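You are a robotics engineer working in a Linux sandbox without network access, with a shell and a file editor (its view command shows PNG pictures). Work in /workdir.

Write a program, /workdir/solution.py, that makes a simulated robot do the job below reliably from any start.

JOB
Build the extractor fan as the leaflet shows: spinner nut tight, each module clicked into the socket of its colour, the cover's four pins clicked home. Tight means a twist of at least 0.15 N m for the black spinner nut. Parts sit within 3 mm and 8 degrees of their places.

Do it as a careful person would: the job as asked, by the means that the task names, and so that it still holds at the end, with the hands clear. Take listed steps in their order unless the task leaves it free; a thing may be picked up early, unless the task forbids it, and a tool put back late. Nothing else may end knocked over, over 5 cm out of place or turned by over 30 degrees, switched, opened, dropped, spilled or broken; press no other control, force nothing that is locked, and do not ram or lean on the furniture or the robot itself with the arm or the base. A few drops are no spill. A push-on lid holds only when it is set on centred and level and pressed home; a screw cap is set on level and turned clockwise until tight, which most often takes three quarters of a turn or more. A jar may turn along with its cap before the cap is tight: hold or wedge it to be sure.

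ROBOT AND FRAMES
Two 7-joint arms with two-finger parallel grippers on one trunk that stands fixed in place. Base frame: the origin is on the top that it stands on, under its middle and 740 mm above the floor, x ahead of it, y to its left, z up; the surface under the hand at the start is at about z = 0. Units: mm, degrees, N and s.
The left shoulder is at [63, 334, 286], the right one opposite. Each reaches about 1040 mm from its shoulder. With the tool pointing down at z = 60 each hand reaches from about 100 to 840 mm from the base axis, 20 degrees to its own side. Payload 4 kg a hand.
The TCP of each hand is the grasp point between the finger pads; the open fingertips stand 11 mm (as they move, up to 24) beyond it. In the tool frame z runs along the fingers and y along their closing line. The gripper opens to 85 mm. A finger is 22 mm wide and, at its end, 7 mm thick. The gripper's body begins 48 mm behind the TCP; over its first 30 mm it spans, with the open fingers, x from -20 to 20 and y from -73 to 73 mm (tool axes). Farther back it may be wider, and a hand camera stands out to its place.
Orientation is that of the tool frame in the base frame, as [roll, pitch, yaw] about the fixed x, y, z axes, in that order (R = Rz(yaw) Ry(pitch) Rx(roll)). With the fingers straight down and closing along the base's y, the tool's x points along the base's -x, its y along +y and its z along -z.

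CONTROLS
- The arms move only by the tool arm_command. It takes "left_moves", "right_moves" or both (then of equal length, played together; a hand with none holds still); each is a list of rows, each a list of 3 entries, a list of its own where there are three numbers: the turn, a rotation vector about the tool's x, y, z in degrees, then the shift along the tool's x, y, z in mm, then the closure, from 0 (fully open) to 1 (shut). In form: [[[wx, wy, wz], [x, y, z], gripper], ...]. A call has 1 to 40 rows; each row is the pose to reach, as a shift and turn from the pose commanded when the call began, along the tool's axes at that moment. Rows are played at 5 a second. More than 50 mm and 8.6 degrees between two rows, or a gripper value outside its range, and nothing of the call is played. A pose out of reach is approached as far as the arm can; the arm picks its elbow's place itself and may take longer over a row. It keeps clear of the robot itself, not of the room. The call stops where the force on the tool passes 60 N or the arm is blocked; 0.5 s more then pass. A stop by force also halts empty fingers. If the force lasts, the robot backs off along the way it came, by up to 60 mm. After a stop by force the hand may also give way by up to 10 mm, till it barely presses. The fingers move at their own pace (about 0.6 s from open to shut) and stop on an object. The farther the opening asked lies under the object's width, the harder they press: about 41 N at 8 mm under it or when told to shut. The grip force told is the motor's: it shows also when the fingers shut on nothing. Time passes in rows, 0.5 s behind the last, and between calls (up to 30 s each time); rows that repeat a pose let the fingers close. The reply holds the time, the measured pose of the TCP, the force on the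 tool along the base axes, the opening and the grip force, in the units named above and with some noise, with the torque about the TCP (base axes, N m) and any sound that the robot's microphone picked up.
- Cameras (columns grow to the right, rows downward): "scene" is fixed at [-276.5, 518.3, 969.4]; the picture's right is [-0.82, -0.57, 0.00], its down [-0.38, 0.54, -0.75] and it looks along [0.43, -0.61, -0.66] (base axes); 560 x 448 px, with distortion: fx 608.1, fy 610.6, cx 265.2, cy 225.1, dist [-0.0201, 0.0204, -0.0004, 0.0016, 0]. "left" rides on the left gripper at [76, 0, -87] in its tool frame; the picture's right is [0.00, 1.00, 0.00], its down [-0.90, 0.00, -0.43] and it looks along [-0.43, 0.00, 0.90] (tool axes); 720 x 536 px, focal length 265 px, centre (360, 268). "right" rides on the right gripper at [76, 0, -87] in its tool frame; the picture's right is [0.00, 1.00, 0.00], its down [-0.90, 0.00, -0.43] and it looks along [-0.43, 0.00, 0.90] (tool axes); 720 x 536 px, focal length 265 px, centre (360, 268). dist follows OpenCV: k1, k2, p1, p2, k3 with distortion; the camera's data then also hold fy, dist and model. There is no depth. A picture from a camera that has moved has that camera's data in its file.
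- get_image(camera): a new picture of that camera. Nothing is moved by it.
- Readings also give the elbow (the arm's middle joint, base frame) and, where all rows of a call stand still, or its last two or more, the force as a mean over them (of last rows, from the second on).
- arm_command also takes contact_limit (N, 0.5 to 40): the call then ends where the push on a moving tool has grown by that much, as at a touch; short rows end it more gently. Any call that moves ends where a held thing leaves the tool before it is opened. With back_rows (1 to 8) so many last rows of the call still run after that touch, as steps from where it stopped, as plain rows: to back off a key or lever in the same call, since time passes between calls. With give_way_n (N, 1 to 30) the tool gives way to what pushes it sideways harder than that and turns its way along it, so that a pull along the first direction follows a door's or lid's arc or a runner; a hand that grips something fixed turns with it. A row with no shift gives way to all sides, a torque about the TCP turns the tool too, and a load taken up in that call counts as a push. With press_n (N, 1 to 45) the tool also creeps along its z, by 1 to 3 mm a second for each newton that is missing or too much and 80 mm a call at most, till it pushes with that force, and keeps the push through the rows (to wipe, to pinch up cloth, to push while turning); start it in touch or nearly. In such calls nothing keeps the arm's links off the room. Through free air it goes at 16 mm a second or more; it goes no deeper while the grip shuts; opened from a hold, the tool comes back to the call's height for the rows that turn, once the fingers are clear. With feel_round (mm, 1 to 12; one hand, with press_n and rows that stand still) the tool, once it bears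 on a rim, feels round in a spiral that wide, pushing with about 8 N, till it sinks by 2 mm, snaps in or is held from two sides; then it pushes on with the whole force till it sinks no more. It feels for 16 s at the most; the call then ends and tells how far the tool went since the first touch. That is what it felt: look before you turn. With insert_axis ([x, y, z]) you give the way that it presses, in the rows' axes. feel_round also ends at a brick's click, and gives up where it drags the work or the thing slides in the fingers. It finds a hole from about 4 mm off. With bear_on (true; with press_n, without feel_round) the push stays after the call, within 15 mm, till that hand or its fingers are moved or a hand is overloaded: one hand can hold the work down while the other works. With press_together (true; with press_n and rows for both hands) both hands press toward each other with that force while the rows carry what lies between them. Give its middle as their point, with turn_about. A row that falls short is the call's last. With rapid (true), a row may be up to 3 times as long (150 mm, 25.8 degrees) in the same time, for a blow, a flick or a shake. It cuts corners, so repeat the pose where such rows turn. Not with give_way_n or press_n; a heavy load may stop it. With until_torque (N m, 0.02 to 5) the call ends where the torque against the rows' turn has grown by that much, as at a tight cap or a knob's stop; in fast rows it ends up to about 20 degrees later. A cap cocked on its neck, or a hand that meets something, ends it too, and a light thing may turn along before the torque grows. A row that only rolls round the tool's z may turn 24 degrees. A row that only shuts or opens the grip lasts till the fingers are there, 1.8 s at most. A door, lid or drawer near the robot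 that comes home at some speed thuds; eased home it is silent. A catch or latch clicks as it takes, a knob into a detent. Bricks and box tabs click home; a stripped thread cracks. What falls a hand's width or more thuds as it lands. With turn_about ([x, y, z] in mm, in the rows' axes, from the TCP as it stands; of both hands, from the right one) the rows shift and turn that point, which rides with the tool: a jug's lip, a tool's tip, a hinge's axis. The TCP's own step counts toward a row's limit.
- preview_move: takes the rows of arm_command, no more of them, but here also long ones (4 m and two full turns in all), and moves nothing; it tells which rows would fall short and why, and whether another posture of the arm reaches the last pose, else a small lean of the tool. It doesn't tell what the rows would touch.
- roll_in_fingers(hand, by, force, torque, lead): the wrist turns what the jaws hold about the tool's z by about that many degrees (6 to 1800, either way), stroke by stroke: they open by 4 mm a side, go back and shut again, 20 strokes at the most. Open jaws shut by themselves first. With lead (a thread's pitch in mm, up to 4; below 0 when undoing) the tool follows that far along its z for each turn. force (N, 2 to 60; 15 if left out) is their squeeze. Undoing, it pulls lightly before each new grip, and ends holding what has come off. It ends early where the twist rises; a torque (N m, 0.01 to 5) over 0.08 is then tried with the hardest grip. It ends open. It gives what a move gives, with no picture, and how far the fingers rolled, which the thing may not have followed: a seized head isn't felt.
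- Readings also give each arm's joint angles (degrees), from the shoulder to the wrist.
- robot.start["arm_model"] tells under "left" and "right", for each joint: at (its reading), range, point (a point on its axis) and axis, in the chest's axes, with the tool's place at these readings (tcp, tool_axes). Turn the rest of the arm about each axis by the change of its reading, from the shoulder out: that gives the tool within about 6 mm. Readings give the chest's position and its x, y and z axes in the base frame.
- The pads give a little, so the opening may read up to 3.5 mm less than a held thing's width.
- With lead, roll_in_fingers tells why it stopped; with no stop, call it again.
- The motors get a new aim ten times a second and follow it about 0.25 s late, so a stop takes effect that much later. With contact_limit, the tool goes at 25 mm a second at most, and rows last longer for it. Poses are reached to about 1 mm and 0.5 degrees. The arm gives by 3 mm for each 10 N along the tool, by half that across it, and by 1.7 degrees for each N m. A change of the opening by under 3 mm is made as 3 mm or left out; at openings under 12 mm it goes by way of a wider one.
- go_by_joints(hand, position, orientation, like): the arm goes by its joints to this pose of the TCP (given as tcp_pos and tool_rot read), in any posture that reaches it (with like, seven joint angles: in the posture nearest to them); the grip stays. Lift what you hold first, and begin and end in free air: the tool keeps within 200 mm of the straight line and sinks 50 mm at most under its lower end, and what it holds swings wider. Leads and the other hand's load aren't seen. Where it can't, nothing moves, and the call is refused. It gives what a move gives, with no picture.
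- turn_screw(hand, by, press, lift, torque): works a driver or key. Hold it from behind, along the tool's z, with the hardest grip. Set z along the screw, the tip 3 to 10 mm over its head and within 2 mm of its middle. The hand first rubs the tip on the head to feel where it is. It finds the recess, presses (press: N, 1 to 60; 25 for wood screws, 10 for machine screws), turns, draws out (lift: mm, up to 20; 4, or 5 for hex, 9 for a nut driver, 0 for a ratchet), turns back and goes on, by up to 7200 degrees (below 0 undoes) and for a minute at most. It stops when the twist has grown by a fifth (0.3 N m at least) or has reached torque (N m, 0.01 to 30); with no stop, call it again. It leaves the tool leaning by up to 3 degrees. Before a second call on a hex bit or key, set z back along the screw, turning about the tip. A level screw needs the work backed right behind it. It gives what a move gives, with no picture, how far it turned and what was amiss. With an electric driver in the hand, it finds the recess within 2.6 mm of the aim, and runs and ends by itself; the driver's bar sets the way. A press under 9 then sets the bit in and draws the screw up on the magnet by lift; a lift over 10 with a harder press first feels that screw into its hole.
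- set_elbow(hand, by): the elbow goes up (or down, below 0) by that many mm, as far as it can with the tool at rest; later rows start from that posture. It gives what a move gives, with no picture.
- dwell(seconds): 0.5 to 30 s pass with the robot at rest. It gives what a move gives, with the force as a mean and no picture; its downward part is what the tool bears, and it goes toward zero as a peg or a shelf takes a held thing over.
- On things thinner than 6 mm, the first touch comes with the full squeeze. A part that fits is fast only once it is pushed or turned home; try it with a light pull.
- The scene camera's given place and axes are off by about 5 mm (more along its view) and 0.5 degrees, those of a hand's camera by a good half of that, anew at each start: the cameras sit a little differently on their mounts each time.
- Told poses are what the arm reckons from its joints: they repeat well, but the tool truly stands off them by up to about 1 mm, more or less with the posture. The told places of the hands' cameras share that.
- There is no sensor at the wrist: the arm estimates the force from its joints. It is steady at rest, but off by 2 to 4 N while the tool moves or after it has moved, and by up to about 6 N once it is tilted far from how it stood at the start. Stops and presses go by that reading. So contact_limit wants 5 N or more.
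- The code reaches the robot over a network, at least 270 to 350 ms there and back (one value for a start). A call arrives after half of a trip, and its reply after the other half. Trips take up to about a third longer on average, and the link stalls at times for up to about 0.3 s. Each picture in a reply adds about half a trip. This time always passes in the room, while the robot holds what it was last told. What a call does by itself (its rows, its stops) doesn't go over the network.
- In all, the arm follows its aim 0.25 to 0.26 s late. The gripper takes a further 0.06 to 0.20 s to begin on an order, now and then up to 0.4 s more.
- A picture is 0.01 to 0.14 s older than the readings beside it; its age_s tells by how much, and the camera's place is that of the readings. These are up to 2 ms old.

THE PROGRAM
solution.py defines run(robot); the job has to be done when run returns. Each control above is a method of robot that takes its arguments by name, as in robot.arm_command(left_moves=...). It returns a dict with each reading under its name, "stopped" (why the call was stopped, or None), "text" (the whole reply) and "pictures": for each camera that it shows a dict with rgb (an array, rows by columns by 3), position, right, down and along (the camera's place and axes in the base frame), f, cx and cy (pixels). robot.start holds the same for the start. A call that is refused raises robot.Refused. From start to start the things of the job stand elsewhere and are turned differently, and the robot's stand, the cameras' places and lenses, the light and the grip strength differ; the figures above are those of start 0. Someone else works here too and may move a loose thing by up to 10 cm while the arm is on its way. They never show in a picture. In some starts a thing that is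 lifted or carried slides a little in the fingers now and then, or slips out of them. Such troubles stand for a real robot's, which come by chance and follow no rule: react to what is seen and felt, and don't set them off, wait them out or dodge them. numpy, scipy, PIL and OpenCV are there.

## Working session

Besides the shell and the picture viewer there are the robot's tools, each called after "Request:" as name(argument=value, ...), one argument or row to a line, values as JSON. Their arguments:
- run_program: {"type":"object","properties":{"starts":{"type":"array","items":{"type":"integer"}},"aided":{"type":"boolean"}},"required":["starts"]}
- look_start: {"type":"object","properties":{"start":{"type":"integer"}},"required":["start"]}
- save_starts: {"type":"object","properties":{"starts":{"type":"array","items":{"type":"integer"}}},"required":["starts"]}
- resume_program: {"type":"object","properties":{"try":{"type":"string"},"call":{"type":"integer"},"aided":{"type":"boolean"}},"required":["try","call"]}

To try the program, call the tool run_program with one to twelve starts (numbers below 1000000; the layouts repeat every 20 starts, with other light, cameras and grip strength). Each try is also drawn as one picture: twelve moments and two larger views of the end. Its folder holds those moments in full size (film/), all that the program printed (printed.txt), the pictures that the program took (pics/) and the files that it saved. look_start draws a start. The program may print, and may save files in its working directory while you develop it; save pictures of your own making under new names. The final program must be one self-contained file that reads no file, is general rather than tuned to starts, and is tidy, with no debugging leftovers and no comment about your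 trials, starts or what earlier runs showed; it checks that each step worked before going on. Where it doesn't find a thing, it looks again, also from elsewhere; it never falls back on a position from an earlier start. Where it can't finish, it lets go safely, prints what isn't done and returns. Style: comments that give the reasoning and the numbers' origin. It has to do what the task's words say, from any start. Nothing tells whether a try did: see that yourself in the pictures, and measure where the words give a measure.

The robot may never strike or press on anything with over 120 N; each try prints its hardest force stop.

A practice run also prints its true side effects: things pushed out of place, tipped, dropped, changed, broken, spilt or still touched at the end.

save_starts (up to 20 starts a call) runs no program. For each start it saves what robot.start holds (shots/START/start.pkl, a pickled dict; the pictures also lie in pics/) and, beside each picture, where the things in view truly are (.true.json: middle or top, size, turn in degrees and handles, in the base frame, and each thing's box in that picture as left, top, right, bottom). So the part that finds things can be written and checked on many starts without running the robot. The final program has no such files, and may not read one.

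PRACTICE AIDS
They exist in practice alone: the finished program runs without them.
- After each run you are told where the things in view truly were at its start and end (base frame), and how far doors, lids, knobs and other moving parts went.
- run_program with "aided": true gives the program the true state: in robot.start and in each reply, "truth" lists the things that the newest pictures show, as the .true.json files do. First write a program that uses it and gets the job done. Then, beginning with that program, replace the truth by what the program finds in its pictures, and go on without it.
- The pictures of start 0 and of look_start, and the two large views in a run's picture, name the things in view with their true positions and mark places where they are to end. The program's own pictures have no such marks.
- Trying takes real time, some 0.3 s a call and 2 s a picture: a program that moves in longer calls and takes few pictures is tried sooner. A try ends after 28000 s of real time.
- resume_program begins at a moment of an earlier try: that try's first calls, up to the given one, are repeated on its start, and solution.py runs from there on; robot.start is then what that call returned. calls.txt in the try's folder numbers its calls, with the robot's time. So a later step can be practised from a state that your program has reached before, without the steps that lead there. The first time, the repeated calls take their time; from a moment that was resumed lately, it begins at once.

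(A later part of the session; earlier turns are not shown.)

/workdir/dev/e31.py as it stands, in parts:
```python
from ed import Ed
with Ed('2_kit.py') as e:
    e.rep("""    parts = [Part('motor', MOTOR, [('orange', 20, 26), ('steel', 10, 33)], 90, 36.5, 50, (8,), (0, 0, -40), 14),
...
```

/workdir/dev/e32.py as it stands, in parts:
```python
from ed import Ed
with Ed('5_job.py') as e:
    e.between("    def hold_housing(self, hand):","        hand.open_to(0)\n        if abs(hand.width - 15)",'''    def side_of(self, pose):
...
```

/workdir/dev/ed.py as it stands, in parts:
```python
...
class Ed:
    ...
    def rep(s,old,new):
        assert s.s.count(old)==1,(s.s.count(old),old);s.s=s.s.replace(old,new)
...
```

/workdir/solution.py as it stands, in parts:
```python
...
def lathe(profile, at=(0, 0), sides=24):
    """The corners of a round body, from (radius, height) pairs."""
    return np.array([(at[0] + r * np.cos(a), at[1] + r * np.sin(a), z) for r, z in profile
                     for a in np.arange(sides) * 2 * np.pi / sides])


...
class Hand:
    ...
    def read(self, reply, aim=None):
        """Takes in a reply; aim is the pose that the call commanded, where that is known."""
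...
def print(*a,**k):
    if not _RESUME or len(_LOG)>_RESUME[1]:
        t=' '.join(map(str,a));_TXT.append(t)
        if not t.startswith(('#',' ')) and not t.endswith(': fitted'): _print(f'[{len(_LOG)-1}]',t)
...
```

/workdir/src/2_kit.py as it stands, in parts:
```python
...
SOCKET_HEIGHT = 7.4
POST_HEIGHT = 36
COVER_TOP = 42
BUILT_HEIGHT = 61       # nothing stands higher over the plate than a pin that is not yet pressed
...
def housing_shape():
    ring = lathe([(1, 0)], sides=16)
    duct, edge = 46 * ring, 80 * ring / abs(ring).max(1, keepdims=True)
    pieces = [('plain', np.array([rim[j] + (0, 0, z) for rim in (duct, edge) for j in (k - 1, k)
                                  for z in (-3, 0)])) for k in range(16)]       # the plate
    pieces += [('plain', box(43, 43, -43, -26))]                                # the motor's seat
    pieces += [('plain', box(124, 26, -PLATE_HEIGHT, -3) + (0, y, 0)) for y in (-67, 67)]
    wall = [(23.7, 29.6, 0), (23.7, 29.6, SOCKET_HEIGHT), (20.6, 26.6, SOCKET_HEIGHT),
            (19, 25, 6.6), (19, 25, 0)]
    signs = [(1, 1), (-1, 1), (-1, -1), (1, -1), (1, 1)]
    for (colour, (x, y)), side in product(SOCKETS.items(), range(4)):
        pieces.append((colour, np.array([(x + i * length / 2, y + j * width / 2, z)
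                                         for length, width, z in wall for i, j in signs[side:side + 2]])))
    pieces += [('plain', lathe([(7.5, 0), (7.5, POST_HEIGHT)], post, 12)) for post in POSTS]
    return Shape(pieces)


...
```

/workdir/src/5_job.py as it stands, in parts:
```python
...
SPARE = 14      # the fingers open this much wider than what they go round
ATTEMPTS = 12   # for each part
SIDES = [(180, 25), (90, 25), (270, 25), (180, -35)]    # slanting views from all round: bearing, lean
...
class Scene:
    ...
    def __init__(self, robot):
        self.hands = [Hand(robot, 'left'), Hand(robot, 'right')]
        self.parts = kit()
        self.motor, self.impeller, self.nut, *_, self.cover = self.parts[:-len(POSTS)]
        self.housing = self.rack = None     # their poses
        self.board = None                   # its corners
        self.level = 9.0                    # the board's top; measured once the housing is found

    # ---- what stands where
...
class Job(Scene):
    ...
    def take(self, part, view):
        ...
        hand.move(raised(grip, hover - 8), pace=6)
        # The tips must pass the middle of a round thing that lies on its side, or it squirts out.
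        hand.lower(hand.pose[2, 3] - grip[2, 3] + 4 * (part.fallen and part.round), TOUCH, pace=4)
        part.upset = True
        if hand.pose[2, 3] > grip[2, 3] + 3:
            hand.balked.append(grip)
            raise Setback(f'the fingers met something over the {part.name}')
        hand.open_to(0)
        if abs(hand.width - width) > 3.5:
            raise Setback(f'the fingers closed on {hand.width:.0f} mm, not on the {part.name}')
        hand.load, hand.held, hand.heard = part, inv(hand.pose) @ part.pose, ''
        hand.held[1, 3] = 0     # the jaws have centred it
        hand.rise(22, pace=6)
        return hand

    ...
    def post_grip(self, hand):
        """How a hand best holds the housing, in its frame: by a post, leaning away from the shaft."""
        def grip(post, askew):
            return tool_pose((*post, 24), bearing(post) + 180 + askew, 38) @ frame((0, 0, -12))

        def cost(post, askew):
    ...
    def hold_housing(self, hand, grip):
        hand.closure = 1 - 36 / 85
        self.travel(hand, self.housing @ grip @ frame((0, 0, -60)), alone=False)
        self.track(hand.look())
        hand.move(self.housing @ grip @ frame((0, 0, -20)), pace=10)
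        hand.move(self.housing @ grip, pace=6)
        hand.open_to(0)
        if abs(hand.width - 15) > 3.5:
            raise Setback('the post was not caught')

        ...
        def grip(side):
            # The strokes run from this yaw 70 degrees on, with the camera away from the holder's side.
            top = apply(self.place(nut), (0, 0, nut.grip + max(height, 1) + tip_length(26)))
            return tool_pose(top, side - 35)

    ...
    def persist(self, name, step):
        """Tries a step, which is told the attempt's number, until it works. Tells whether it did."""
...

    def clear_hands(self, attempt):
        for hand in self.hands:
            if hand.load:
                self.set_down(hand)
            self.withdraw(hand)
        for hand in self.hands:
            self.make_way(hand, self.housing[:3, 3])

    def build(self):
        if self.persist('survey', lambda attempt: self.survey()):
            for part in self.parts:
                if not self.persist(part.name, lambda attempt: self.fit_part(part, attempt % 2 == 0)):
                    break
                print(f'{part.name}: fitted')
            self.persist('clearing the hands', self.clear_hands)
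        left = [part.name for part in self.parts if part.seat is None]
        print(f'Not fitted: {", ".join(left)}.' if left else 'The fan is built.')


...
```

```bash
cd /workdir/dev; cat > e33.py <<'EOF'
from ed import Ed
with Ed('5_job.py') as e:
    e.rep("""        self.level = 9.0                    # the board's top; measured once the housing is found
""","""        self.level = 9.0                    # the board's top; a guess until the housing is measured
""")
    e.rep("""        def grip(post, askew):
            return""","""        def grip(post, askew):
            # At two thirds of the post's height, the lower corners of the fingers clear the plate.
            return""")
    e.rep("""        if abs(hand.width - 15) > 3.5:
""","""        if abs(hand.width - 2 * POST_RADIUS) > GIVE:
""")
    e.rep("""        if abs(hand.width - width) > 3.5:
""","""        if abs(hand.width - width) > GIVE:
""")
    e.rep("""ATTEMPTS = 12 ""","""GIVE = 3.5      # the opening may read this much less than what is held
ATTEMPTS = 12 """)
with Ed('2_kit.py') as e:
    e.rep("POST_HEIGHT = 36\n","POST_RADIUS, POST_HEIGHT = 7.5, 36\n")
    e.rep("lathe([(7.5, 0), (7.5, POST_HEIGHT)], post, 12)","lathe([(POST_RADIUS, 0), (POST_RADIUS, POST_HEIGHT)], post, 12)")
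EOF
python e33.py; cd ..; dev/build.sh clean; awk 'length>110{print FNR": "length}' solution.py; python - <<'EOF'
import ast,re,collections
s=open('/workdir/solution.py').read(); t=ast.parse(s)
names=collections.Counter()
for n in ast.walk(t):
    if isinstance(n,ast.Name) and isinstance(n.ctx,ast.Load): names[n.id]+=1
    if isinstance(n,ast.Attribute) and isinstance(n.ctx,ast.Load): names[n.attr]+=1
for n in ast.walk(t):
    if isinstance(n,(ast.FunctionDef,ast.ClassDef)) and not names[n.name] and not n.name.startswith('__'): print('unused def',n.name)
    if isinstance(n,ast.Name) and isinstance(n.ctx,ast.Store) and not names[n.id] and n.id!='_': print('unused name',n.id,n.lineno)
    if isinstance(n,ast.Attribute) and isinstance(n.ctx,ast.Store) and not names[n.attr]: print('unused attr',n.attr,n.lineno)
    if isinstance(n,ast.alias) and not names[(n.asname or n.name)]: print('unused import',n.name)
    if isinstance(n,ast.FunctionDef):
        used={m.id for m in ast.walk(n) if isinstance(m,ast.Name) and isinstance(m.ctx,ast.Load)}
        for a in n.args.args:
            if a.arg not in used and a.arg!='self': print('unused arg',n.name,a.arg)
        for m in ast.walk(n):
            if isinstance(m,ast.Name) and isinstance(m.ctx,ast.Store) and m.id not in used and m.id!='_': print('unused local',n.name,m.id)
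EOF
grep -n -i "truth\|open(\|pickle\|trial\|start [0-9]\|debug\|sleep" solution.py; grep -n -B3 -A1 "^# ------" solution.py | head -50; md5sum solution.py
```

```text
1473 solution.py
unused def run
unused arg clear_hands attempt
19-    """A step didn't work out; it may be tried again."""
20-
21-
22:# ------------------------------------------------------------------------------------- geometry
23-
--
139-        return a[edge] + share[:, None] * (b - a)[edge], out[edge], self.stuff[owner[edge]]
140-
141-
142:# -------------------------------------------------------------------------------------- the kit
143-# The sizes were measured on the parts from several camera views. The housing's frame lies in the
--
249-    return parts
250-
251-
252:# --------------------------------------------------------------------------------------- seeing
253-# Colours are compared as logarithms of red, green and blue, so that brightness drops out.
--
552-        if facing > 0.4:
553-            verdict = -1
554-    return verdict
555:# ---------------------------------------------------------------------------------------- hands
556-
--
767-        return view
768-
769-
770:# -------------------------------------------------------------------------------------- the job
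771-
b0b8d6691e16975d018d5c3f35a68759  solution.py
```

```bash
cd /workdir/dev; printf '\n\n' >> ../src/3_seeing.py; cat > e34.py <<'EOF'
from ed import Ed
with Ed('5_job.py') as e:
    e.rep("    def clear_hands(self, attempt):\n","    def clear_hands(self):\n")
    e.rep("self.persist('clearing the hands', self.clear_hands)","self.persist('clearing the hands', lambda attempt: self.clear_hands())")
EOF
python e34.py; cd ..; dev/build.sh clean; sed -n 552,560p solution.py; tail -22 solution.py; cp -r src dev/src_033; cp solution.py dev/final_033.py; md5sum solution.py
```

```text
1475 solution.py
        if facing > 0.4:
            verdict = -1
    return verdict


# ---------------------------------------------------------------------------------------- hands

CAMERA = np.array([76, 0, -87])     # in the tool's frame
# Points on the underside of the camera, round the gripper's body and round the wrist.

    def clear_hands(self):
        for hand in self.hands:
            if hand.load:
                self.set_down(hand)
            self.withdraw(hand)
        for hand in self.hands:
            self.make_way(hand, self.housing[:3, 3])

    def build(self):
        if self.persist('survey', lambda attempt: self.survey()):
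            for part in self.parts:
                if not self.persist(part.name, lambda attempt: self.fit_part(part, attempt % 2 == 0)):
                    break
                print(f'{part.name}: fitted')
            self.persist('clearing the hands', lambda attempt: self.clear_hands())
        left = [part.name for part in self.parts if part.seat is None]
        print(f'Not fitted: {", ".join(left)}.' if left else 'The fan is built.')


def run(robot):
    Job(robot).build()
810666875f078e2183fcb4d070c5afe4  solution.py
```

Request:
run_program(
  starts=[200,201,202,203,204,205,206,207,208,209,210,211],
)

```text
start 200: the program ran to its end; ended at 876 s after 361 calls; force stops 0; side effects: none; picture: runs/033_start200/film.png
truly, at the start (base frame, mm): fan motor middle [415.0, -10.0, 42.0], turned -90.0 degrees; fan impeller middle [227.0, 60.0, 21.0], turned -90.0 degrees; louvred fan cover middle [331.0, -420.0, 38.0], turned -90.0 degrees; black spinner nut middle [415.0, -90.0, 17.0], turned -90.0 degrees; blue timer module middle [195.0, -28.0, 22.0], turned -90.0 degrees; green humidity module middle [195.0, -84.0, 22.0], turned -90.0 degrees; orange terminal module middle [245.0, -28.0, 22.0], turned -90.0 degrees; red fuse module middle [245.0, -84.0, 22.0], turned -90.0 degrees; grey push pin middle [201.0, -355.0, 25.0], turned -90.0 degrees; grey push pin middle [201.0, -400.0, 25.0], turned -90.0 degrees; grey push pin middle [201.0, -445.0, 25.0], turned -90.0 degrees; grey push pin middle [201.0, -490.0, 25.0], turned -90.0 degrees; extractor fan leaflet middle [579.0, -182.0, 133.0], turned -92.0 degrees; yellow t-shirt middle [445.0, -669.0, 39.0], its own corners (two of the hem, then the upper outer ends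) [[440.0, -750.0, 6.0], [422.0, -674.0, 5.0], [543.0, -653.0, 5.0], [372.0, -730.0, 7.0]], the middle of its top edge [498.0, -577.0, 6.0], 17% lying open; shallow washing basket middle [455.0, -678.0, 43.0], turned -90.0 degrees; fan housing middle [265.0, -210.0, 49.0], turned -90.0 degrees
truly, at the end (base frame, mm): fan impeller middle [266.0, -211.0, 57.0], turned -89.0 degrees; louvred fan cover middle [266.0, -211.0, 79.0], turned -90.0 degrees; black spinner nut middle [266.0, -211.0, 77.0], turned -86.0 degrees; green humidity module middle [323.0, -267.0, 66.0], turned -90.0 degrees; grey push pin middle [332.0, -211.0, 90.0], turned -32.0 degrees; grey push pin middle [266.0, -145.0, 90.0], turned 13.0 degrees; grey push pin middle [265.0, -277.0, 90.0], turned -44.0 degrees; grey push pin middle [200.0, -210.0, 90.0], turned -32.0 degrees; yellow t-shirt middle [445.0, -669.0, 39.0], its own corners (two of the hem, then the upper outer ends) [[440.0, -750.0, 6.0], [422.0, -674.0, 5.0], [543.0, -653.0, 5.0], [372.0, -730.0, 7.0]], the middle of its top edge [498.0, -577.0, 6.0], 17% lying open; folded green t-shirt middle [456.0, 265.0, 40.0], turned -89.0 degrees; shallow washing basket middle [455.0, -678.0, 43.0], turned -90.0 degrees; folded blue t-shirt middle [454.0, 257.0, 19.0], turned -91.0 degrees; linen board middle [455.0, 258.0, 5.0], turned -90.0 degrees
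motor: fitted
impeller: fitted
nut: fitted
red module: fitted
green module: fitted
orange module: fitted
blue module: fitted
cover: fitted
pin 1: fitted
pin 2: fitted
pin 3: fitted
pin 4: fitted
The fan is built.

start 201: the program ran to its end; ended at 501 s after 245 calls; force stops 0; side effects: fan spinner is still touched; picture: runs/033_start201/film.png
truly, at the start (base frame, mm): fan motor middle [415.0, -10.0, 42.0], turned -90.0 degrees; fan impeller middle [227.0, 60.0, 21.0], turned -90.0 degrees; louvred fan cover middle [331.0, -420.0, 38.0], turned -90.0 degrees; black spinner nut middle [415.0, -90.0, 17.0], turned -90.0 degrees; blue timer module middle [195.0, -28.0, 22.0], turned -90.0 degrees; green humidity module middle [195.0, -84.0, 22.0], turned -90.0 degrees; orange terminal module middle [245.0, -28.0, 22.0], turned -90.0 degrees; red fuse module middle [245.0, -84.0, 22.0], turned -90.0 degrees; grey push pin middle [201.0, -355.0, 25.0], turned -90.0 degrees; grey push pin middle [201.0, -400.0, 25.0], turned -90.0 degrees; grey push pin middle [201.0, -445.0, 25.0], turned -90.0 degrees; grey push pin middle [201.0, -490.0, 25.0], turned -90.0 degrees; extractor fan leaflet middle [578.0, -234.0, 133.0], turned -89.0 degrees; yellow t-shirt middle [450.0, -668.0, 39.0], its own corners (two of the hem, then the upper outer ends) [[444.0, -748.0, 6.0], [427.0, -672.0, 5.0], [548.0, -653.0, 5.0], [376.0, -727.0, 7.0]], the middle of its top edge [504.0, -576.0, 6.0], 17% lying open; shallow washing basket middle [460.0, -677.0, 43.0], turned -91.0 degrees; folded green t-shirt middle [456.0, 265.0, 40.0], turned -89.0 degrees
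truly, at the end (base frame, mm): fan motor middle [265.0, -211.0, 46.0], turned -90.0 degrees; fan impeller middle [265.0, -211.0, 58.0], turned -88.0 degrees; louvred fan cover middle [331.0, -420.0, 38.0], turned -90.0 degrees; black spinner nut middle [339.0, 48.0, 146.0], turned 109.0 degrees; blue timer module middle [195.0, -28.0, 22.0], turned -90.0 degrees; green humidity module middle [195.0, -84.0, 22.0], turned -90.0 degrees; orange terminal module middle [245.0, -28.0, 22.0], turned -90.0 degrees; red fuse module middle [245.0, -84.0, 22.0], turned -90.0 degrees; grey push pin middle [201.0, -355.0, 25.0], turned -90.0 degrees; grey push pin middle [201.0, -400.0, 25.0], turned -90.0 degrees; grey push pin middle [201.0, -445.0, 25.0], turned -90.0 degrees; grey push pin middle [201.0, -490.0, 25.0], turned -90.0 degrees; yellow t-shirt middle [450.0, -668.0, 39.0], its own corners (two of the hem, then the upper outer ends) [[444.0, -748.0, 6.0], [427.0, -672.0, 5.0], [548.0, -653.0, 5.0], [376.0, -727.0, 7.0]], the middle of its top edge [504.0, -576.0, 6.0], 17% lying open; shallow washing basket middle [460.0, -677.0, 43.0], turned -91.0 degrees; folded green t-shirt middle [456.0, 265.0, 40.0], turned -89.0 degrees; folded blue t-shirt middle [454.0, 257.0, 19.0], turned -91.0 degrees
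motor: fitted
impeller: fitted
nut: the nut slipped out of the fingers
nut: the nut has to be turned over first
nut: the nut has to be turned over first
nut: the left hand did not arrive: it fell short
nut: the left hand did not arrive: it fell short
nut: the left hand did not arrive: it fell short
nut: the left hand did not arrive: it fell short
nut: the left hand did not arrive: it fell short
nut: the left hand did not arrive: it fell short
nut: the left hand did not arrive: it fell short
nut: the left hand did not arrive: it fell short
nut: the left hand did not arrive: it fell short
clearing the hands: the left hand did not arrive: it fell short
clearing the hands: the left hand did not arrive: it fell short
clearing the hands: the left hand did not arrive: it fell short
clearing the hands: the left hand did not arrive: it fell short
clearing the hands: the left hand did not arrive: it fell short
clearing the hands: the left hand did not arrive: it fell short
clearing the hands: the left hand did not arrive: it fell short
clearing the hands: the left hand did not arrive: it fell short
clearing the hands: the left hand did not arrive: it fell short
clearing the hands: the left hand did not arrive: it fell short
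clearing the hands: the left hand did not arrive: it fell short
clearing the hands: the left hand did not arrive: it fell short
Not fitted: nut, red module, green module, orange module, blue module, cover, pin 1, pin 2, pin 3, pin 4.

start 202: the program ran to its end; ended at 1434 s after 606 calls; force stops 0; side effects: none; picture: runs/033_start202/film.png
truly, at the start (base frame, mm): fan motor middle [415.0, -10.0, 42.0], turned -90.0 degrees; fan impeller middle [227.0, 60.0, 21.0], turned -90.0 degrees; louvred fan cover middle [331.0, -420.0, 38.0], turned -90.0 degrees; black spinner nut middle [415.0, -90.0, 17.0], turned -90.0 degrees; blue timer module middle [195.0, -28.0, 22.0], turned -90.0 degrees; green humidity module middle [195.0, -84.0, 22.0], turned -90.0 degrees; orange terminal module middle [245.0, -28.0, 22.0], turned -90.0 degrees; red fuse module middle [245.0, -84.0, 22.0], turned -90.0 degrees; grey push pin middle [201.0, -355.0, 25.0], turned -90.0 degrees; grey push pin middle [201.0, -400.0, 25.0], turned -90.0 degrees; grey push pin middle [201.0, -445.0, 25.0], turned -90.0 degrees; grey push pin middle [201.0, -490.0, 25.0], turned -90.0 degrees; extractor fan leaflet middle [574.0, -193.0, 133.0], turned -89.0 degrees; yellow t-shirt middle [492.0, -659.0, 39.0], its own corners (two of the hem, then the upper outer ends) [[489.0, -740.0, 6.0], [470.0, -664.0, 5.0], [590.0, -640.0, 5.0], [421.0, -721.0, 7.0]], the middle of its top edge [543.0, -565.0, 6.0], 17% lying open; shallow washing basket middle [502.0, -667.0, 43.0], turned -89.0 degrees; folded green t-shirt middle [456.0, 265.0, 40.0], turned -89.0 degrees
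truly, at the end (base frame, mm): fan impeller middle [267.0, -214.0, 57.0], turned -92.0 degrees; louvred fan cover middle [267.0, -214.0, 79.0], turned -92.0 degrees; black spinner nut middle [267.0, -214.0, 77.0], turned -118.0 degrees; green humidity module middle [322.0, -272.0, 66.0], turned -92.0 degrees; grey push pin middle [201.0, -211.0, 90.0], turned -46.0 degrees; grey push pin middle [269.0, -148.0, 90.0], turned -28.0 degrees; grey push pin middle [332.0, -217.0, 90.0], turned 27.0 degrees; grey push pin middle [264.0, -280.0, 90.0], turned 35.0 degrees; folded green t-shirt middle [456.0, 265.0, 40.0], turned -89.0 degrees; yellow t-shirt middle [492.0, -659.0, 39.0], its own corners (two of the hem, then the upper outer ends) [[489.0, -740.0, 6.0], [470.0, -664.0, 5.0], [590.0, -640.0, 5.0], [421.0, -721.0, 7.0]], the middle of its top edge [543.0, -565.0, 6.0], 17% lying open; folded blue t-shirt middle [454.0, 257.0, 19.0], turned -91.0 degrees; shallow washing basket middle [502.0, -667.0, 43.0], turned -89.0 degrees; linen board middle [455.0, 258.0, 5.0], turned -90.0 degrees
motor: fitted
impeller: fitted
nut: fitted
red module: fitted
green module: the green module is no longer where it was seen
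green module: fitted
orange module: fitted
blue module: fitted
cover: fitted
pin 1: fitted
pin 2: fitted
pin 3: fitted
pin 4: the pin 4 slipped out of the fingers
pin 4: the right hand did not arrive: it fell short
pin 4: the pin 4 has to be turned over first
pin 4: the pin 4 does not go in
pin 4: the pin 4 is not seen in its place
pin 4: the pin 4 has to be turned over first
pin 4: fitted
The fan is built.

start 203: the program ran to its end; ended at 877 s after 357 calls; force stops 0; side effects: none; picture: runs/033_start203/film.png
truly, at the start (base frame, mm): fan motor middle [415.0, -10.0, 42.0], turned -90.0 degrees; fan impeller middle [227.0, 60.0, 21.0], turned -90.0 degrees; louvred fan cover middle [331.0, -420.0, 38.0], turned -90.0 degrees; black spinner nut middle [415.0, -90.0, 17.0], turned -90.0 degrees; blue timer module middle [195.0, -28.0, 22.0], turned -90.0 degrees; green humidity module middle [195.0, -84.0, 22.0], turned -90.0 degrees; orange terminal module middle [245.0, -28.0, 22.0], turned -90.0 degrees; red fuse module middle [245.0, -84.0, 22.0], turned -90.0 degrees; grey push pin middle [201.0, -355.0, 25.0], turned -90.0 degrees; grey push pin middle [201.0, -400.0, 25.0], turned -90.0 degrees; grey push pin middle [201.0, -445.0, 25.0], turned -90.0 degrees; grey push pin middle [201.0, -490.0, 25.0], turned -90.0 degrees; yellow t-shirt middle [414.0, -656.0, 39.0], its own corners (two of the hem, then the upper outer ends) [[409.0, -737.0, 6.0], [391.0, -661.0, 5.0], [512.0, -639.0, 5.0], [341.0, -717.0, 7.0]], the middle of its top edge [466.0, -563.0, 6.0], 17% lying open; shallow washing basket middle [424.0, -665.0, 43.0], turned -90.0 degrees; extractor fan leaflet middle [579.0, -131.0, 133.0], turned -88.0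 degrees; fan housing middle [265.0, -210.0, 49.0], turned -90.0 degrees
truly, at the end (base frame, mm): fan motor middle [266.0, -211.0, 46.0], turned -93.0 degrees; fan impeller middle [266.0, -211.0, 57.0], turned -93.0 degrees; louvred fan cover middle [266.0, -211.0, 79.0], turned -93.0 degrees; black spinner nut middle [266.0, -211.0, 77.0], turned -117.0 degrees; green humidity module middle [320.0, -271.0, 66.0], turned -92.0 degrees; orange terminal module middle [211.0, -152.0, 66.0], turned -93.0 degrees; grey push pin middle [332.0, -215.0, 90.0], turned -34.0 degrees; grey push pin middle [200.0, -208.0, 90.0], turned -48.0 degrees; grey push pin middle [262.0, -278.0, 90.0], turned -32.0 degrees; grey push pin middle [269.0, -146.0, 90.0], turned -20.0 degrees; yellow t-shirt middle [414.0, -656.0, 39.0], its own corners (two of the hem, then the upper outer ends) [[409.0, -737.0, 6.0], [391.0, -661.0, 5.0], [512.0, -639.0, 5.0], [341.0, -717.0, 7.0]], the middle of its top edge [466.0, -563.0, 6.0], 17% lying open; folded green t-shirt middle [456.0, 265.0, 40.0], turned -89.0 degrees; shallow washing basket middle [424.0, -665.0, 43.0], turned -90.0 degrees; folded blue t-shirt middle [454.0, 257.0, 19.0], turned -91.0 degrees; linen board middle [455.0, 258.0, 5.0], turned -90.0 degrees; extractor fan leaflet middle [579.0, -131.0, 133.0], turned -88.0 degrees
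motor: fitted
impeller: fitted
nut: fitted
red module: fitted
green module: fitted
orange module: fitted
blue module: fitted
cover: fitted
pin 1: fitted
pin 2: fitted
pin 3: fitted
pin 4: fitted
The fan is built.

start 204: the program ran to its end; ended at 884 s after 380 calls; force stops 0; side effects: none; picture: runs/033_start204/film.png
truly, at the start (base frame, mm): fan motor middle [415.0, -10.0, 42.0], turned -90.0 degrees; fan impeller middle [227.0, 60.0, 21.0], turned -90.0 degrees; louvred fan cover middle [331.0, -420.0, 38.0], turned -90.0 degrees; black spinner nut middle [415.0, -90.0, 17.0], turned -90.0 degrees; blue timer module middle [195.0, -28.0, 22.0], turned -90.0 degrees; green humidity module middle [195.0, -84.0, 22.0], turned -90.0 degrees; orange terminal module middle [245.0, -28.0, 22.0], turned -90.0 degrees; red fuse module middle [245.0, -84.0, 22.0], turned -90.0 degrees; grey push pin middle [201.0, -355.0, 25.0], turned -90.0 degrees; grey push pin middle [201.0, -400.0, 25.0], turned -90.0 degrees; grey push pin middle [201.0, -445.0, 25.0], turned -90.0 degrees; grey push pin middle [201.0, -490.0, 25.0], turned -90.0 degrees; yellow t-shirt middle [489.0, -667.0, 39.0], its own corners (two of the hem, then the upper outer ends) [[482.0, -747.0, 6.0], [466.0, -671.0, 5.0], [587.0, -652.0, 5.0], [414.0, -726.0, 7.0]], the middle of its top edge [543.0, -575.0, 6.0], 17% lying open; shallow washing basket middle [498.0, -676.0, 43.0], turned -91.0 degrees; extractor fan leaflet middle [580.0, -253.0, 133.0], turned -93.0 degrees; fan housing middle [265.0, -210.0, 49.0], turned -90.0 degrees
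truly, at the end (base frame, mm): fan motor middle [266.0, -211.0, 46.0], turned -92.0 degrees; fan impeller middle [266.0, -212.0, 57.0], turned -94.0 degrees; louvred fan cover middle [266.0, -211.0, 79.0], turned -92.0 degrees; black spinner nut middle [266.0, -211.0, 77.0], turned -79.0 degrees; green humidity module middle [322.0, -269.0, 66.0], turned -92.0 degrees; grey push pin middle [332.0, -214.0, 90.0], turned -30.0 degrees; grey push pin middle [268.0, -145.0, 90.0], turned 14.0 degrees; grey push pin middle [264.0, -277.0, 90.0], turned -49.0 degrees; grey push pin middle [200.0, -209.0, 90.0], turned -35.0 degrees; folded green t-shirt middle [456.0, 265.0, 40.0], turned -89.0 degrees; yellow t-shirt middle [489.0, -667.0, 39.0], its own corners (two of the hem, then the upper outer ends) [[482.0, -747.0, 6.0], [466.0, -671.0, 5.0], [587.0, -652.0, 5.0], [414.0, -726.0, 7.0]], the middle of its top edge [543.0, -575.0, 6.0], 17% lying open; folded blue t-shirt middle [454.0, 257.0, 19.0], turned -91.0 degrees; shallow washing basket middle [498.0, -676.0, 43.0], turned -91.0 degrees; linen board middle [455.0, 258.0, 5.0], turned -90.0 degrees
motor: fitted
impeller: the impeller is no longer where it was seen
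impeller: fitted
nut: fitted
red module: fitted
green module: fitted
orange module: fitted
blue module: fitted
cover: fitted
pin 1: fitted
pin 2: fitted
pin 3: fitted
pin 4: fitted
The fan is built.

start 205: the program ran to its end; ended at 890 s after 371 calls; force stops 0; side effects: none; picture: runs/033_start205/film.png
truly, at the start (base frame, mm): fan motor middle [415.0, -10.0, 42.0], turned -90.0 degrees; fan impeller middle [227.0, 60.0, 21.0], turned -90.0 degrees; louvred fan cover middle [331.0, -420.0, 38.0], turned -90.0 degrees; black spinner nut middle [415.0, -90.0, 17.0], turned -90.0 degrees; blue timer module middle [195.0, -28.0, 22.0], turned -90.0 degrees; green humidity module middle [195.0, -84.0, 22.0], turned -90.0 degrees; orange terminal module middle [245.0, -28.0, 22.0], turned -90.0 degrees; red fuse module middle [245.0, -84.0, 22.0], turned -90.0 degrees; grey push pin middle [201.0, -355.0, 25.0], turned -90.0 degrees; grey push pin middle [201.0, -400.0, 25.0], turned -90.0 degrees; grey push pin middle [201.0, -445.0, 25.0], turned -90.0 degrees; grey push pin middle [201.0, -490.0, 25.0], turned -90.0 degrees; extractor fan leaflet middle [593.0, -246.0, 133.0], turned -88.0 degrees; folded green t-shirt middle [456.0, 265.0, 40.0], turned -89.0 degrees; folded blue t-shirt middle [454.0, 257.0, 19.0], turned -91.0 degrees; yellow t-shirt middle [440.0, -661.0, 39.0], its own corners (two of the hem, then the upper outer ends) [[433.0, -742.0, 6.0], [417.0, -666.0, 5.0], [539.0, -647.0, 5.0], [365.0, -720.0, 7.0]], the middle of its top edge [495.0, -570.0, 6.0], 18% lying open
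truly, at the end (base frame, mm): fan impeller middle [266.0, -212.0, 57.0], turned -90.0 degrees; louvred fan cover middle [266.0, -211.0, 79.0], turned -91.0 degrees; black spinner nut middle [266.0, -212.0, 77.0], turned -122.0 degrees; green humidity module middle [323.0, -268.0, 66.0], turned -91.0 degrees; grey push pin middle [200.0, -209.0, 90.0], turned -46.0 degrees; grey push pin middle [332.0, -213.0, 90.0], turned -30.0 degrees; grey push pin middle [268.0, -145.0, 90.0], turned -5.0 degrees; grey push pin middle [265.0, -277.0, 90.0], turned -46.0 degrees; yellow t-shirt middle [440.0, -661.0, 39.0], its own corners (two of the hem, then the upper outer ends) [[433.0, -742.0, 6.0], [417.0, -666.0, 5.0], [539.0, -647.0, 5.0], [365.0, -720.0, 7.0]], the middle of its top edge [495.0, -570.0, 6.0], 18% lying open; folded green t-shirt middle [456.0, 265.0, 40.0], turned -89.0 degrees; shallow washing basket middle [450.0, -671.0, 43.0], turned -91.0 degrees; folded blue t-shirt middle [454.0, 257.0, 19.0], turned -91.0 degrees; linen board middle [455.0, 258.0, 5.0], turned -90.0 degrees
motor: fitted
impeller: the impeller is no longer where it was seen
impeller: fitted
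nut: fitted
red module: fitted
green module: fitted
orange module: fitted
blue module: fitted
cover: fitted
pin 1: fitted
pin 2: fitted
pin 3: fitted
pin 4: fitted
The fan is built.

start 206: the program ran to its end; ended at 912 s after 389 calls; force stops 0; side effects: none; picture: runs/033_start206/film.png
truly, at the start (base frame, mm): fan motor middle [415.0, -10.0, 42.0], turned -90.0 degrees; fan impeller middle [227.0, 60.0, 21.0], turned -90.0 degrees; louvred fan cover middle [331.0, -420.0, 38.0], turned -90.0 degrees; black spinner nut middle [415.0, -90.0, 17.0], turned -90.0 degrees; blue timer module middle [195.0, -28.0, 22.0], turned -90.0 degrees; green humidity module middle [195.0, -84.0, 22.0], turned -90.0 degrees; orange terminal module middle [245.0, -28.0, 22.0], turned -90.0 degrees; red fuse module middle [245.0, -84.0, 22.0], turned -90.0 degrees; grey push pin middle [201.0, -355.0, 25.0], turned -90.0 degrees; grey push pin middle [201.0, -400.0, 25.0], turned -90.0 degrees; grey push pin middle [201.0, -445.0, 25.0], turned -90.0 degrees; grey push pin middle [201.0, -490.0, 25.0], turned -90.0 degrees; extractor fan leaflet middle [576.0, -230.0, 133.0], turned -92.0 degrees; yellow t-shirt middle [430.0, -662.0, 39.0], its own corners (two of the hem, then the upper outer ends) [[424.0, -743.0, 6.0], [407.0, -667.0, 5.0], [529.0, -648.0, 5.0], [356.0, -721.0, 7.0]], the middle of its top edge [485.0, -571.0, 6.0], 17% lying open; shallow washing basket middle [440.0, -672.0, 43.0], turned -91.0 degrees; folded green t-shirt middle [456.0, 265.0, 40.0], turned -89.0 degrees
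truly, at the end (base frame, mm): fan impeller middle [266.0, -213.0, 57.0], turned -92.0 degrees; louvred fan cover middle [267.0, -211.0, 79.0], turned -93.0 degrees; black spinner nut middle [267.0, -212.0, 77.0], turned -122.0 degrees; green humidity module middle [322.0, -271.0, 66.0], turned -92.0 degrees; orange terminal module middle [211.0, -153.0, 66.0], turned -93.0 degrees; grey push pin middle [332.0, -215.0, 90.0], turned -35.0 degrees; grey push pin middle [270.0, -146.0, 90.0], turned -33.0 degrees; grey push pin middle [201.0, -208.0, 90.0], turned -3.0 degrees; grey push pin middle [263.0, -278.0, 90.0], turned -48.0 degrees; yellow t-shirt middle [430.0, -662.0, 39.0], its own corners (two of the hem, then the upper outer ends) [[424.0, -743.0, 6.0], [407.0, -667.0, 5.0], [529.0, -648.0, 5.0], [356.0, -721.0, 7.0]], the middle of its top edge [485.0, -571.0, 6.0], 17% lying open; folded green t-shirt middle [456.0, 265.0, 40.0], turned -89.0 degrees; shallow washing basket middle [440.0, -672.0, 43.0], turned -91.0 degrees; folded blue t-shirt middle [454.0, 257.0, 19.0], turned -91.0 degrees; linen board middle [455.0, 258.0, 5.0], turned -90.0 degrees
motor: the motor is no longer where it was seen
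motor: fitted
impeller: fitted
nut: fitted
red module: fitted
green module: fitted
orange module: fitted
blue module: fitted
cover: fitted
pin 1: fitted
pin 2: fitted
pin 3: fitted
pin 4: fitted
The fan is built.

start 207: the program ran to its end; ended at 874 s after 365 calls; force stops 0; side effects: none; picture: runs/033_start207/film.png
truly, at the start (base frame, mm): fan motor middle [415.0, -10.0, 42.0], turned -90.0 degrees; fan impeller middle [227.0, 60.0, 21.0], turned -90.0 degrees; louvred fan cover middle [331.0, -420.0, 38.0], turned -90.0 degrees; black spinner nut middle [415.0, -90.0, 17.0], turned -90.0 degrees; blue timer module middle [195.0, -28.0, 22.0], turned -90.0 degrees; green humidity module middle [195.0, -84.0, 22.0], turned -90.0 degrees; orange terminal module middle [245.0, -28.0, 22.0], turned -90.0 degrees; red fuse module middle [245.0, -84.0, 22.0], turned -90.0 degrees; grey push pin middle [201.0, -355.0, 25.0], turned -90.0 degrees; grey push pin middle [201.0, -400.0, 25.0], turned -90.0 degrees; grey push pin middle [201.0, -445.0, 25.0], turned -90.0 degrees; grey push pin middle [201.0, -490.0, 25.0], turned -90.0 degrees; yellow t-shirt middle [451.0, -669.0, 39.0], its own corners (two of the hem, then the upper outer ends) [[447.0, -750.0, 6.0], [428.0, -674.0, 5.0], [549.0, -652.0, 5.0], [378.0, -730.0, 7.0]], the middle of its top edge [503.0, -577.0, 6.0], 17% lying open; shallow washing basket middle [461.0, -678.0, 43.0], turned -90.0 degrees; extractor fan leaflet middle [569.0, -196.0, 133.0], turned -90.0 degrees; fan housing middle [265.0, -210.0, 49.0], turned -90.0 degrees
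truly, at the end (base frame, mm): fan impeller middle [265.0, -211.0, 57.0], turned -92.0 degrees; louvred fan cover middle [266.0, -211.0, 79.0], turned -92.0 degrees; black spinner nut middle [266.0, -211.0, 77.0], turned -123.0 degrees; green humidity module middle [322.0, -269.0, 66.0], turned -92.0 degrees; orange terminal module middle [210.0, -153.0, 66.0], turned -92.0 degrees; grey push pin middle [332.0, -213.0, 90.0], turned -33.0 degrees; grey push pin middle [268.0, -145.0, 90.0], turned -31.0 degrees; grey push pin middle [200.0, -209.0, 90.0], turned -1.0 degrees; grey push pin middle [264.0, -277.0, 90.0], turned -47.0 degrees; yellow t-shirt middle [451.0, -669.0, 39.0], its own corners (two of the hem, then the upper outer ends) [[447.0, -750.0, 6.0], [428.0, -674.0, 5.0], [549.0, -652.0, 5.0], [378.0, -730.0, 7.0]], the middle of its top edge [503.0, -577.0, 6.0], 17% lying open; folded green t-shirt middle [456.0, 265.0, 40.0], turned -89.0 degrees; shallow washing basket middle [461.0, -678.0, 43.0], turned -90.0 degrees; folded blue t-shirt middle [454.0, 257.0, 19.0], turned -91.0 degrees; linen board middle [455.0, 258.0, 5.0], turned -90.0 degrees
motor: fitted
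impeller: fitted
nut: fitted
red module: fitted
green module: fitted
orange module: fitted
blue module: fitted
cover: fitted
pin 1: fitted
pin 2: fitted
pin 3: fitted
pin 4: fitted
The fan is built.

start 208: the program ran to its end; ended at 903 s after 376 calls; force stops 1, the hardest at 60 N; side effects: none; picture: runs/033_start208/film.png
truly, at the start (base frame, mm): fan motor middle [415.0, -10.0, 42.0], turned -90.0 degrees; fan impeller middle [227.0, 60.0, 21.0], turned -90.0 degrees; louvred fan cover middle [331.0, -420.0, 38.0], turned -90.0 degrees; black spinner nut middle [415.0, -90.0, 17.0], turned -90.0 degrees; blue timer module middle [195.0, -28.0, 22.0], turned -90.0 degrees; green humidity module middle [195.0, -84.0, 22.0], turned -90.0 degrees; orange terminal module middle [245.0, -28.0, 22.0], turned -90.0 degrees; red fuse module middle [245.0, -84.0, 22.0], turned -90.0 degrees; grey push pin middle [201.0, -355.0, 25.0], turned -90.0 degrees; grey push pin middle [201.0, -400.0, 25.0], turned -90.0 degrees; grey push pin middle [201.0, -445.0, 25.0], turned -90.0 degrees; grey push pin middle [201.0, -490.0, 25.0], turned -90.0 degrees; extractor fan leaflet middle [577.0, -164.0, 133.0], turned -92.0 degrees; yellow t-shirt middle [445.0, -669.0, 39.0], its own corners (two of the hem, then the upper outer ends) [[440.0, -750.0, 6.0], [422.0, -674.0, 5.0], [543.0, -653.0, 5.0], [372.0, -730.0, 7.0]], the middle of its top edge [498.0, -577.0, 6.0], 17% lying open; folded green t-shirt middle [456.0, 265.0, 40.0], turned -89.0 degrees; shallow washing basket middle [455.0, -678.0, 43.0], turned -90.0 degrees
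truly, at the end (base frame, mm): fan motor middle [266.0, -211.0, 46.0], turned -93.0 degrees; fan impeller middle [266.0, -211.0, 57.0], turned -92.0 degrees; louvred fan cover middle [266.0, -211.0, 79.0], turned -93.0 degrees; black spinner nut middle [266.0, -211.0, 77.0], turned -121.0 degrees; green humidity module middle [322.0, -270.0, 66.0], turned -91.0 degrees; orange terminal module middle [211.0, -153.0, 66.0], turned -93.0 degrees; grey push pin middle [332.0, -214.0, 90.0], turned -31.0 degrees; grey push pin middle [269.0, -145.0, 90.0], turned -33.0 degrees; grey push pin middle [200.0, -208.0, 90.0], turned -15.0 degrees; grey push pin middle [263.0, -277.0, 90.0], turned -47.0 degrees; yellow t-shirt middle [445.0, -669.0, 39.0], its own corners (two of the hem, then the upper outer ends) [[440.0, -750.0, 6.0], [422.0, -674.0, 5.0], [543.0, -653.0, 5.0], [372.0, -730.0, 7.0]], the middle of its top edge [498.0, -577.0, 6.0], 17% lying open; folded green t-shirt middle [456.0, 265.0, 40.0], turned -89.0 degrees; shallow washing basket middle [455.0, -678.0, 43.0], turned -90.0 degrees; folded blue t-shirt middle [454.0, 257.0, 19.0], turned -91.0 degrees; linen board middle [455.0, 258.0, 5.0], turned -90.0 degrees
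motor: fitted
impeller: fitted
nut: fitted
red module: fitted
green module: fitted
orange module: fitted
blue module: fitted
cover: fitted
pin 1: fitted
pin 2: fitted
pin 3: fitted
pin 4: fitted
The fan is built.

start 209: the program ran to its end; ended at 864 s after 378 calls; force stops 0; side effects: none; picture: runs/033_start209/film.png
truly, at the start (base frame, mm): fan motor middle [415.0, -10.0, 42.0], turned -90.0 degrees; fan impeller middle [227.0, 60.0, 21.0], turned -90.0 degrees; louvred fan cover middle [331.0, -420.0, 38.0], turned -90.0 degrees; black spinner nut middle [415.0, -90.0, 17.0], turned -90.0 degrees; blue timer module middle [195.0, -28.0, 22.0], turned -90.0 degrees; green humidity module middle [195.0, -84.0, 22.0], turned -90.0 degrees; orange terminal module middle [245.0, -28.0, 22.0], turned -90.0 degrees; red fuse module middle [245.0, -84.0, 22.0], turned -90.0 degrees; grey push pin middle [201.0, -355.0, 25.0], turned -90.0 degrees; grey push pin middle [201.0, -400.0, 25.0], turned -90.0 degrees; grey push pin middle [201.0, -445.0, 25.0], turned -90.0 degrees; grey push pin middle [201.0, -490.0, 25.0], turned -90.0 degrees; extractor fan leaflet middle [586.0, -180.0, 133.0], turned -89.0 degrees; yellow t-shirt middle [436.0, -657.0, 39.0], its own corners (two of the hem, then the upper outer ends) [[430.0, -737.0, 6.0], [413.0, -661.0, 5.0], [534.0, -641.0, 5.0], [362.0, -717.0, 7.0]], the middle of its top edge [489.0, -565.0, 6.0], 17% lying open; shallow washing basket middle [445.0, -666.0, 43.0], turned -90.0 degrees; fan housing middle [265.0, -210.0, 49.0], turned -90.0 degrees
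truly, at the end (base frame, mm): fan impeller middle [265.0, -210.0, 57.0], turned -90.0 degrees; louvred fan cover middle [266.0, -210.0, 79.0], turned -91.0 degrees; black spinner nut middle [266.0, -210.0, 77.0], turned -122.0 degrees; green humidity module middle [322.0, -267.0, 66.0], turned -91.0 degrees; grey push pin middle [332.0, -212.0, 90.0], turned -30.0 degrees; grey push pin middle [264.0, -276.0, 91.0], turned -43.0 degrees; grey push pin middle [267.0, -144.0, 90.0], turned -4.0 degrees; grey push pin middle [200.0, -209.0, 90.0], turned -14.0 degrees; folded green t-shirt middle [456.0, 265.0, 40.0], turned -89.0 degrees; yellow t-shirt middle [436.0, -657.0, 39.0], its own corners (two of the hem, then the upper outer ends) [[430.0, -737.0, 6.0], [413.0, -661.0, 5.0], [534.0, -641.0, 5.0], [362.0, -717.0, 7.0]], the middle of its top edge [489.0, -565.0, 6.0], 17% lying open; shallow washing basket middle [445.0, -666.0, 43.0], turned -90.0 degrees; folded blue t-shirt middle [454.0, 257.0, 19.0], turned -91.0 degrees; linen board middle [455.0, 258.0, 5.0], turned -90.0 degrees
motor: fitted
impeller: fitted
nut: fitted
red module: fitted
green module: the green module is no longer where it was seen
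green module: fitted
orange module: fitted
blue module: fitted
cover: fitted
pin 1: fitted
pin 2: fitted
pin 3: fitted
pin 4: fitted
The fan is built.

start 210: the program ran to its end; ended at 1151 s after 493 calls; force stops 0; side effects: none; picture: runs/033_start210/film.png
truly, at the start (base frame, mm): fan motor middle [415.0, -10.0, 42.0], turned -90.0 degrees; fan impeller middle [227.0, 60.0, 21.0], turned -90.0 degrees; louvred fan cover middle [331.0, -420.0, 38.0], turned -90.0 degrees; black spinner nut middle [415.0, -90.0, 17.0], turned -90.0 degrees; blue timer module middle [195.0, -28.0, 22.0], turned -90.0 degrees; green humidity module middle [195.0, -84.0, 22.0], turned -90.0 degrees; orange terminal module middle [245.0, -28.0, 22.0], turned -90.0 degrees; red fuse module middle [245.0, -84.0, 22.0], turned -90.0 degrees; grey push pin middle [201.0, -355.0, 25.0], turned -90.0 degrees; grey push pin middle [201.0, -400.0, 25.0], turned -90.0 degrees; grey push pin middle [201.0, -445.0, 25.0], turned -90.0 degrees; grey push pin middle [201.0, -490.0, 25.0], turned -90.0 degrees; extractor fan leaflet middle [586.0, -235.0, 133.0], turned -93.0 degrees; yellow t-shirt middle [444.0, -668.0, 39.0], its own corners (two of the hem, then the upper outer ends) [[439.0, -749.0, 6.0], [422.0, -673.0, 5.0], [543.0, -653.0, 5.0], [371.0, -728.0, 7.0]], the middle of its top edge [498.0, -576.0, 6.0], 17% lying open; fan housing middle [265.0, -210.0, 49.0], turned -90.0 degrees; shallow washing basket middle [454.0, -677.0, 43.0], turned -90.0 degrees
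truly, at the end (base frame, mm): fan impeller middle [266.0, -211.0, 57.0], turned -91.0 degrees; louvred fan cover middle [267.0, -209.0, 79.0], turned -93.0 degrees; black spinner nut middle [266.0, -210.0, 77.0], turned -119.0 degrees; green humidity module middle [322.0, -269.0, 66.0], turned -93.0 degrees; orange terminal module middle [212.0, -151.0, 66.0], turned -93.0 degrees; grey push pin middle [333.0, -213.0, 90.0], turned -31.0 degrees; grey push pin middle [270.0, -144.0, 90.0], turned -34.0 degrees; grey push pin middle [263.0, -276.0, 90.0], turned -34.0 degrees; grey push pin middle [201.0, -206.0, 90.0], turned -18.0 degrees; yellow t-shirt middle [444.0, -668.0, 39.0], its own corners (two of the hem, then the upper outer ends) [[439.0, -749.0, 6.0], [422.0, -673.0, 5.0], [543.0, -653.0, 5.0], [371.0, -728.0, 7.0]], the middle of its top edge [498.0, -576.0, 6.0], 17% lying open; folded green t-shirt middle [456.0, 265.0, 40.0], turned -89.0 degrees; shallow washing basket middle [454.0, -677.0, 43.0], turned -90.0 degrees; folded blue t-shirt middle [454.0, 257.0, 19.0], turned -91.0 degrees; linen board middle [455.0, 258.0, 5.0], turned -90.0 degrees
motor: fitted
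impeller: fitted
nut: fitted
red module: fitted
green module: fitted
orange module: fitted
blue module: the blue module slipped out of the fingers
blue module: the blue module has to be turned over first
blue module: the blue module has to be turned over first
blue module: the blue module met something on its way down
blue module: the blue module has to be turned over first
blue module: fitted
cover: fitted
pin 1: fitted
pin 2: fitted
pin 3: fitted
pin 4: fitted
The fan is built.

start 211: the program ran to its end; ended at 879 s after 373 calls; force stops 0; side effects: none; picture: runs/033_start211/film.png
truly, at the start (base frame, mm): fan motor middle [415.0, -10.0, 42.0], turned -90.0 degrees; fan impeller middle [227.0, 60.0, 21.0], turned -90.0 degrees; louvred fan cover middle [331.0, -420.0, 38.0], turned -90.0 degrees; black spinner nut middle [415.0, -90.0, 17.0], turned -90.0 degrees; blue timer module middle [195.0, -28.0, 22.0], turned -90.0 degrees; green humidity module middle [195.0, -84.0, 22.0], turned -90.0 degrees; orange terminal module middle [245.0, -28.0, 22.0], turned -90.0 degrees; red fuse module middle [245.0, -84.0, 22.0], turned -90.0 degrees; grey push pin middle [201.0, -355.0, 25.0], turned -90.0 degrees; grey push pin middle [201.0, -400.0, 25.0], turned -90.0 degrees; grey push pin middle [201.0, -445.0, 25.0], turned -90.0 degrees; grey push pin middle [201.0, -490.0, 25.0], turned -90.0 degrees; extractor fan leaflet middle [585.0, -136.0, 133.0], turned -89.0 degrees; yellow t-shirt middle [410.0, -669.0, 39.0], its own corners (two of the hem, then the upper outer ends) [[406.0, -750.0, 6.0], [388.0, -674.0, 5.0], [508.0, -651.0, 5.0], [338.0, -730.0, 7.0]], the middle of its top edge [462.0, -576.0, 6.0], 17% lying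 open; shallow washing basket middle [420.0, -678.0, 43.0], turned -89.0 degrees; fan housing middle [265.0, -210.0, 49.0], turned -90.0 degrees
truly, at the end (base frame, mm): fan impeller middle [267.0, -211.0, 57.0], turned -91.0 degrees; louvred fan cover middle [267.0, -211.0, 79.0], turned -91.0 degrees; black spinner nut middle [267.0, -211.0, 77.0], turned -117.0 degrees; green humidity module middle [323.0, -268.0, 66.0], turned -91.0 degrees; orange terminal module middle [210.0, -154.0, 66.0], turned -92.0 degrees; grey push pin middle [333.0, -212.0, 90.0], turned -33.0 degrees; grey push pin middle [268.0, -145.0, 90.0], turned -31.0 degrees; grey push pin middle [201.0, -210.0, 90.0], turned -2.0 degrees; grey push pin middle [265.0, -277.0, 90.0], turned -46.0 degrees; yellow t-shirt middle [410.0, -669.0, 39.0], its own corners (two of the hem, then the upper outer ends) [[406.0, -750.0, 6.0], [388.0, -674.0, 5.0], [508.0, -651.0, 5.0], [338.0, -730.0, 7.0]], the middle of its top edge [462.0, -576.0, 6.0], 17% lying open; folded green t-shirt middle [456.0, 265.0, 40.0], turned -89.0 degrees; shallow washing basket middle [420.0, -678.0, 43.0], turned -89.0 degrees; folded blue t-shirt middle [454.0, 257.0, 19.0], turned -91.0 degrees; linen board middle [455.0, 258.0, 5.0], turned -90.0 degrees; extractor fan leaflet middle [585.0, -136.0, 133.0], turned -89.0 degrees
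motor: fitted
impeller: fitted
nut: fitted
red module: fitted
green module: fitted
orange module: fitted
blue module: fitted
cover: fitted
pin 1: fitted
pin 2: fitted
pin 3: fitted
pin 4: fitted
The fan is built.
```

```bash
cd /workdir; ls runs/033_start201 | head; head -3 runs/033_start201/calls.txt | cut -c1-300; sed -n '88,245p' runs/033_start201/calls.txt | cut -c1-170 | awk 'NR<140' | tail -100
```

```text
calls.txt
film
film.png
pics
printed.txt
solution.py
1 4.8 s arm_command
2 6.2 s arm_command
3 7.5 s arm_command
127 282.7 s set_elbow
128 286.8 s arm_command
129 288.5 s arm_command
130 290.3 s set_elbow
131 293.6 s arm_command
132 293.9 s get_image
133 295.4 s arm_command
134 297.9 s set_elbow
135 301.1 s arm_command
136 302.8 s arm_command
137 304.7 s set_elbow
138 309.5 s arm_command
139 311.2 s arm_command
140 311.5 s get_image
141 313.0 s arm_command
142 314.8 s set_elbow
143 319.9 s arm_command
144 322.5 s arm_command
145 323.8 s arm_command
146 324.9 s set_elbow
147 327.5 s arm_command
148 327.9 s get_image
149 329.3 s arm_command
150 330.5 s set_elbow
151 335.4 s arm_command
152 340.4 s arm_command
153 342.4 s arm_command
154 344.1 s arm_command
155 346.6 s set_elbow
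156 349.7 s arm_command
157 350.0 s get_image
158 351.7 s arm_command
159 354.3 s set_elbow
160 359.9 s arm_command
161 370.4 s arm_command
162 372.4 s set_elbow
163 375.4 s arm_command
164 375.8 s get_image
165 377.2 s arm_command
166 379.8 s set_elbow
167 385.3 s arm_command
168 387.0 s arm_command
169 389.3 s set_elbow
170 394.3 s arm_command
171 395.5 s arm_command
172 395.9 s get_image
173 397.6 s arm_command
174 400.2 s arm_command
175 401.9 s arm_command
176 403.7 s arm_command
177 406.1 s arm_command
178 407.4 s set_elbow
179 409.2 s arm_command
180 411.0 s arm_command
181 412.1 s set_elbow
182 413.4 s arm_command
183 415.2 s arm_command
184 416.4 s set_elbow
185 417.6 s arm_command
186 419.5 s arm_command
187 420.7 s set_elbow
188 421.9 s arm_command
189 423.9 s arm_command
190 425.0 s set_elbow
191 426.3 s arm_command
192 428.3 s arm_command
193 429.4 s set_elbow
194 430.6 s arm_command
195 432.7 s arm_command
196 433.8 s set_elbow
197 435.1 s arm_command
198 437.1 s arm_command
199 438.3 s set_elbow
200 439.5 s arm_command
201 441.6 s arm_command
202 442.7 s set_elbow
203 444.0 s arm_command
204 446.1 s arm_command
205 447.2 s set_elbow
206 448.5 s arm_command
207 450.6 s arm_command
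208 451.8 s set_elbow
209 453.2 s arm_command
210 455.4 s arm_command
211 456.6 s set_elbow
212 457.8 s arm_command
213 460.0 s arm_command
214 461.2 s set_elbow
215 462.5 s arm_command
216 464.7 s arm_command
217 465.9 s set_elbow
218 467.1 s arm_command
219 469.5 s arm_command
220 470.6 s set_elbow
221 471.9 s arm_command
222 474.3 s arm_command
223 475.4 s set_elbow
224 476.7 s arm_command
225 479.1 s arm_command
226 480.3 s set_elbow
```

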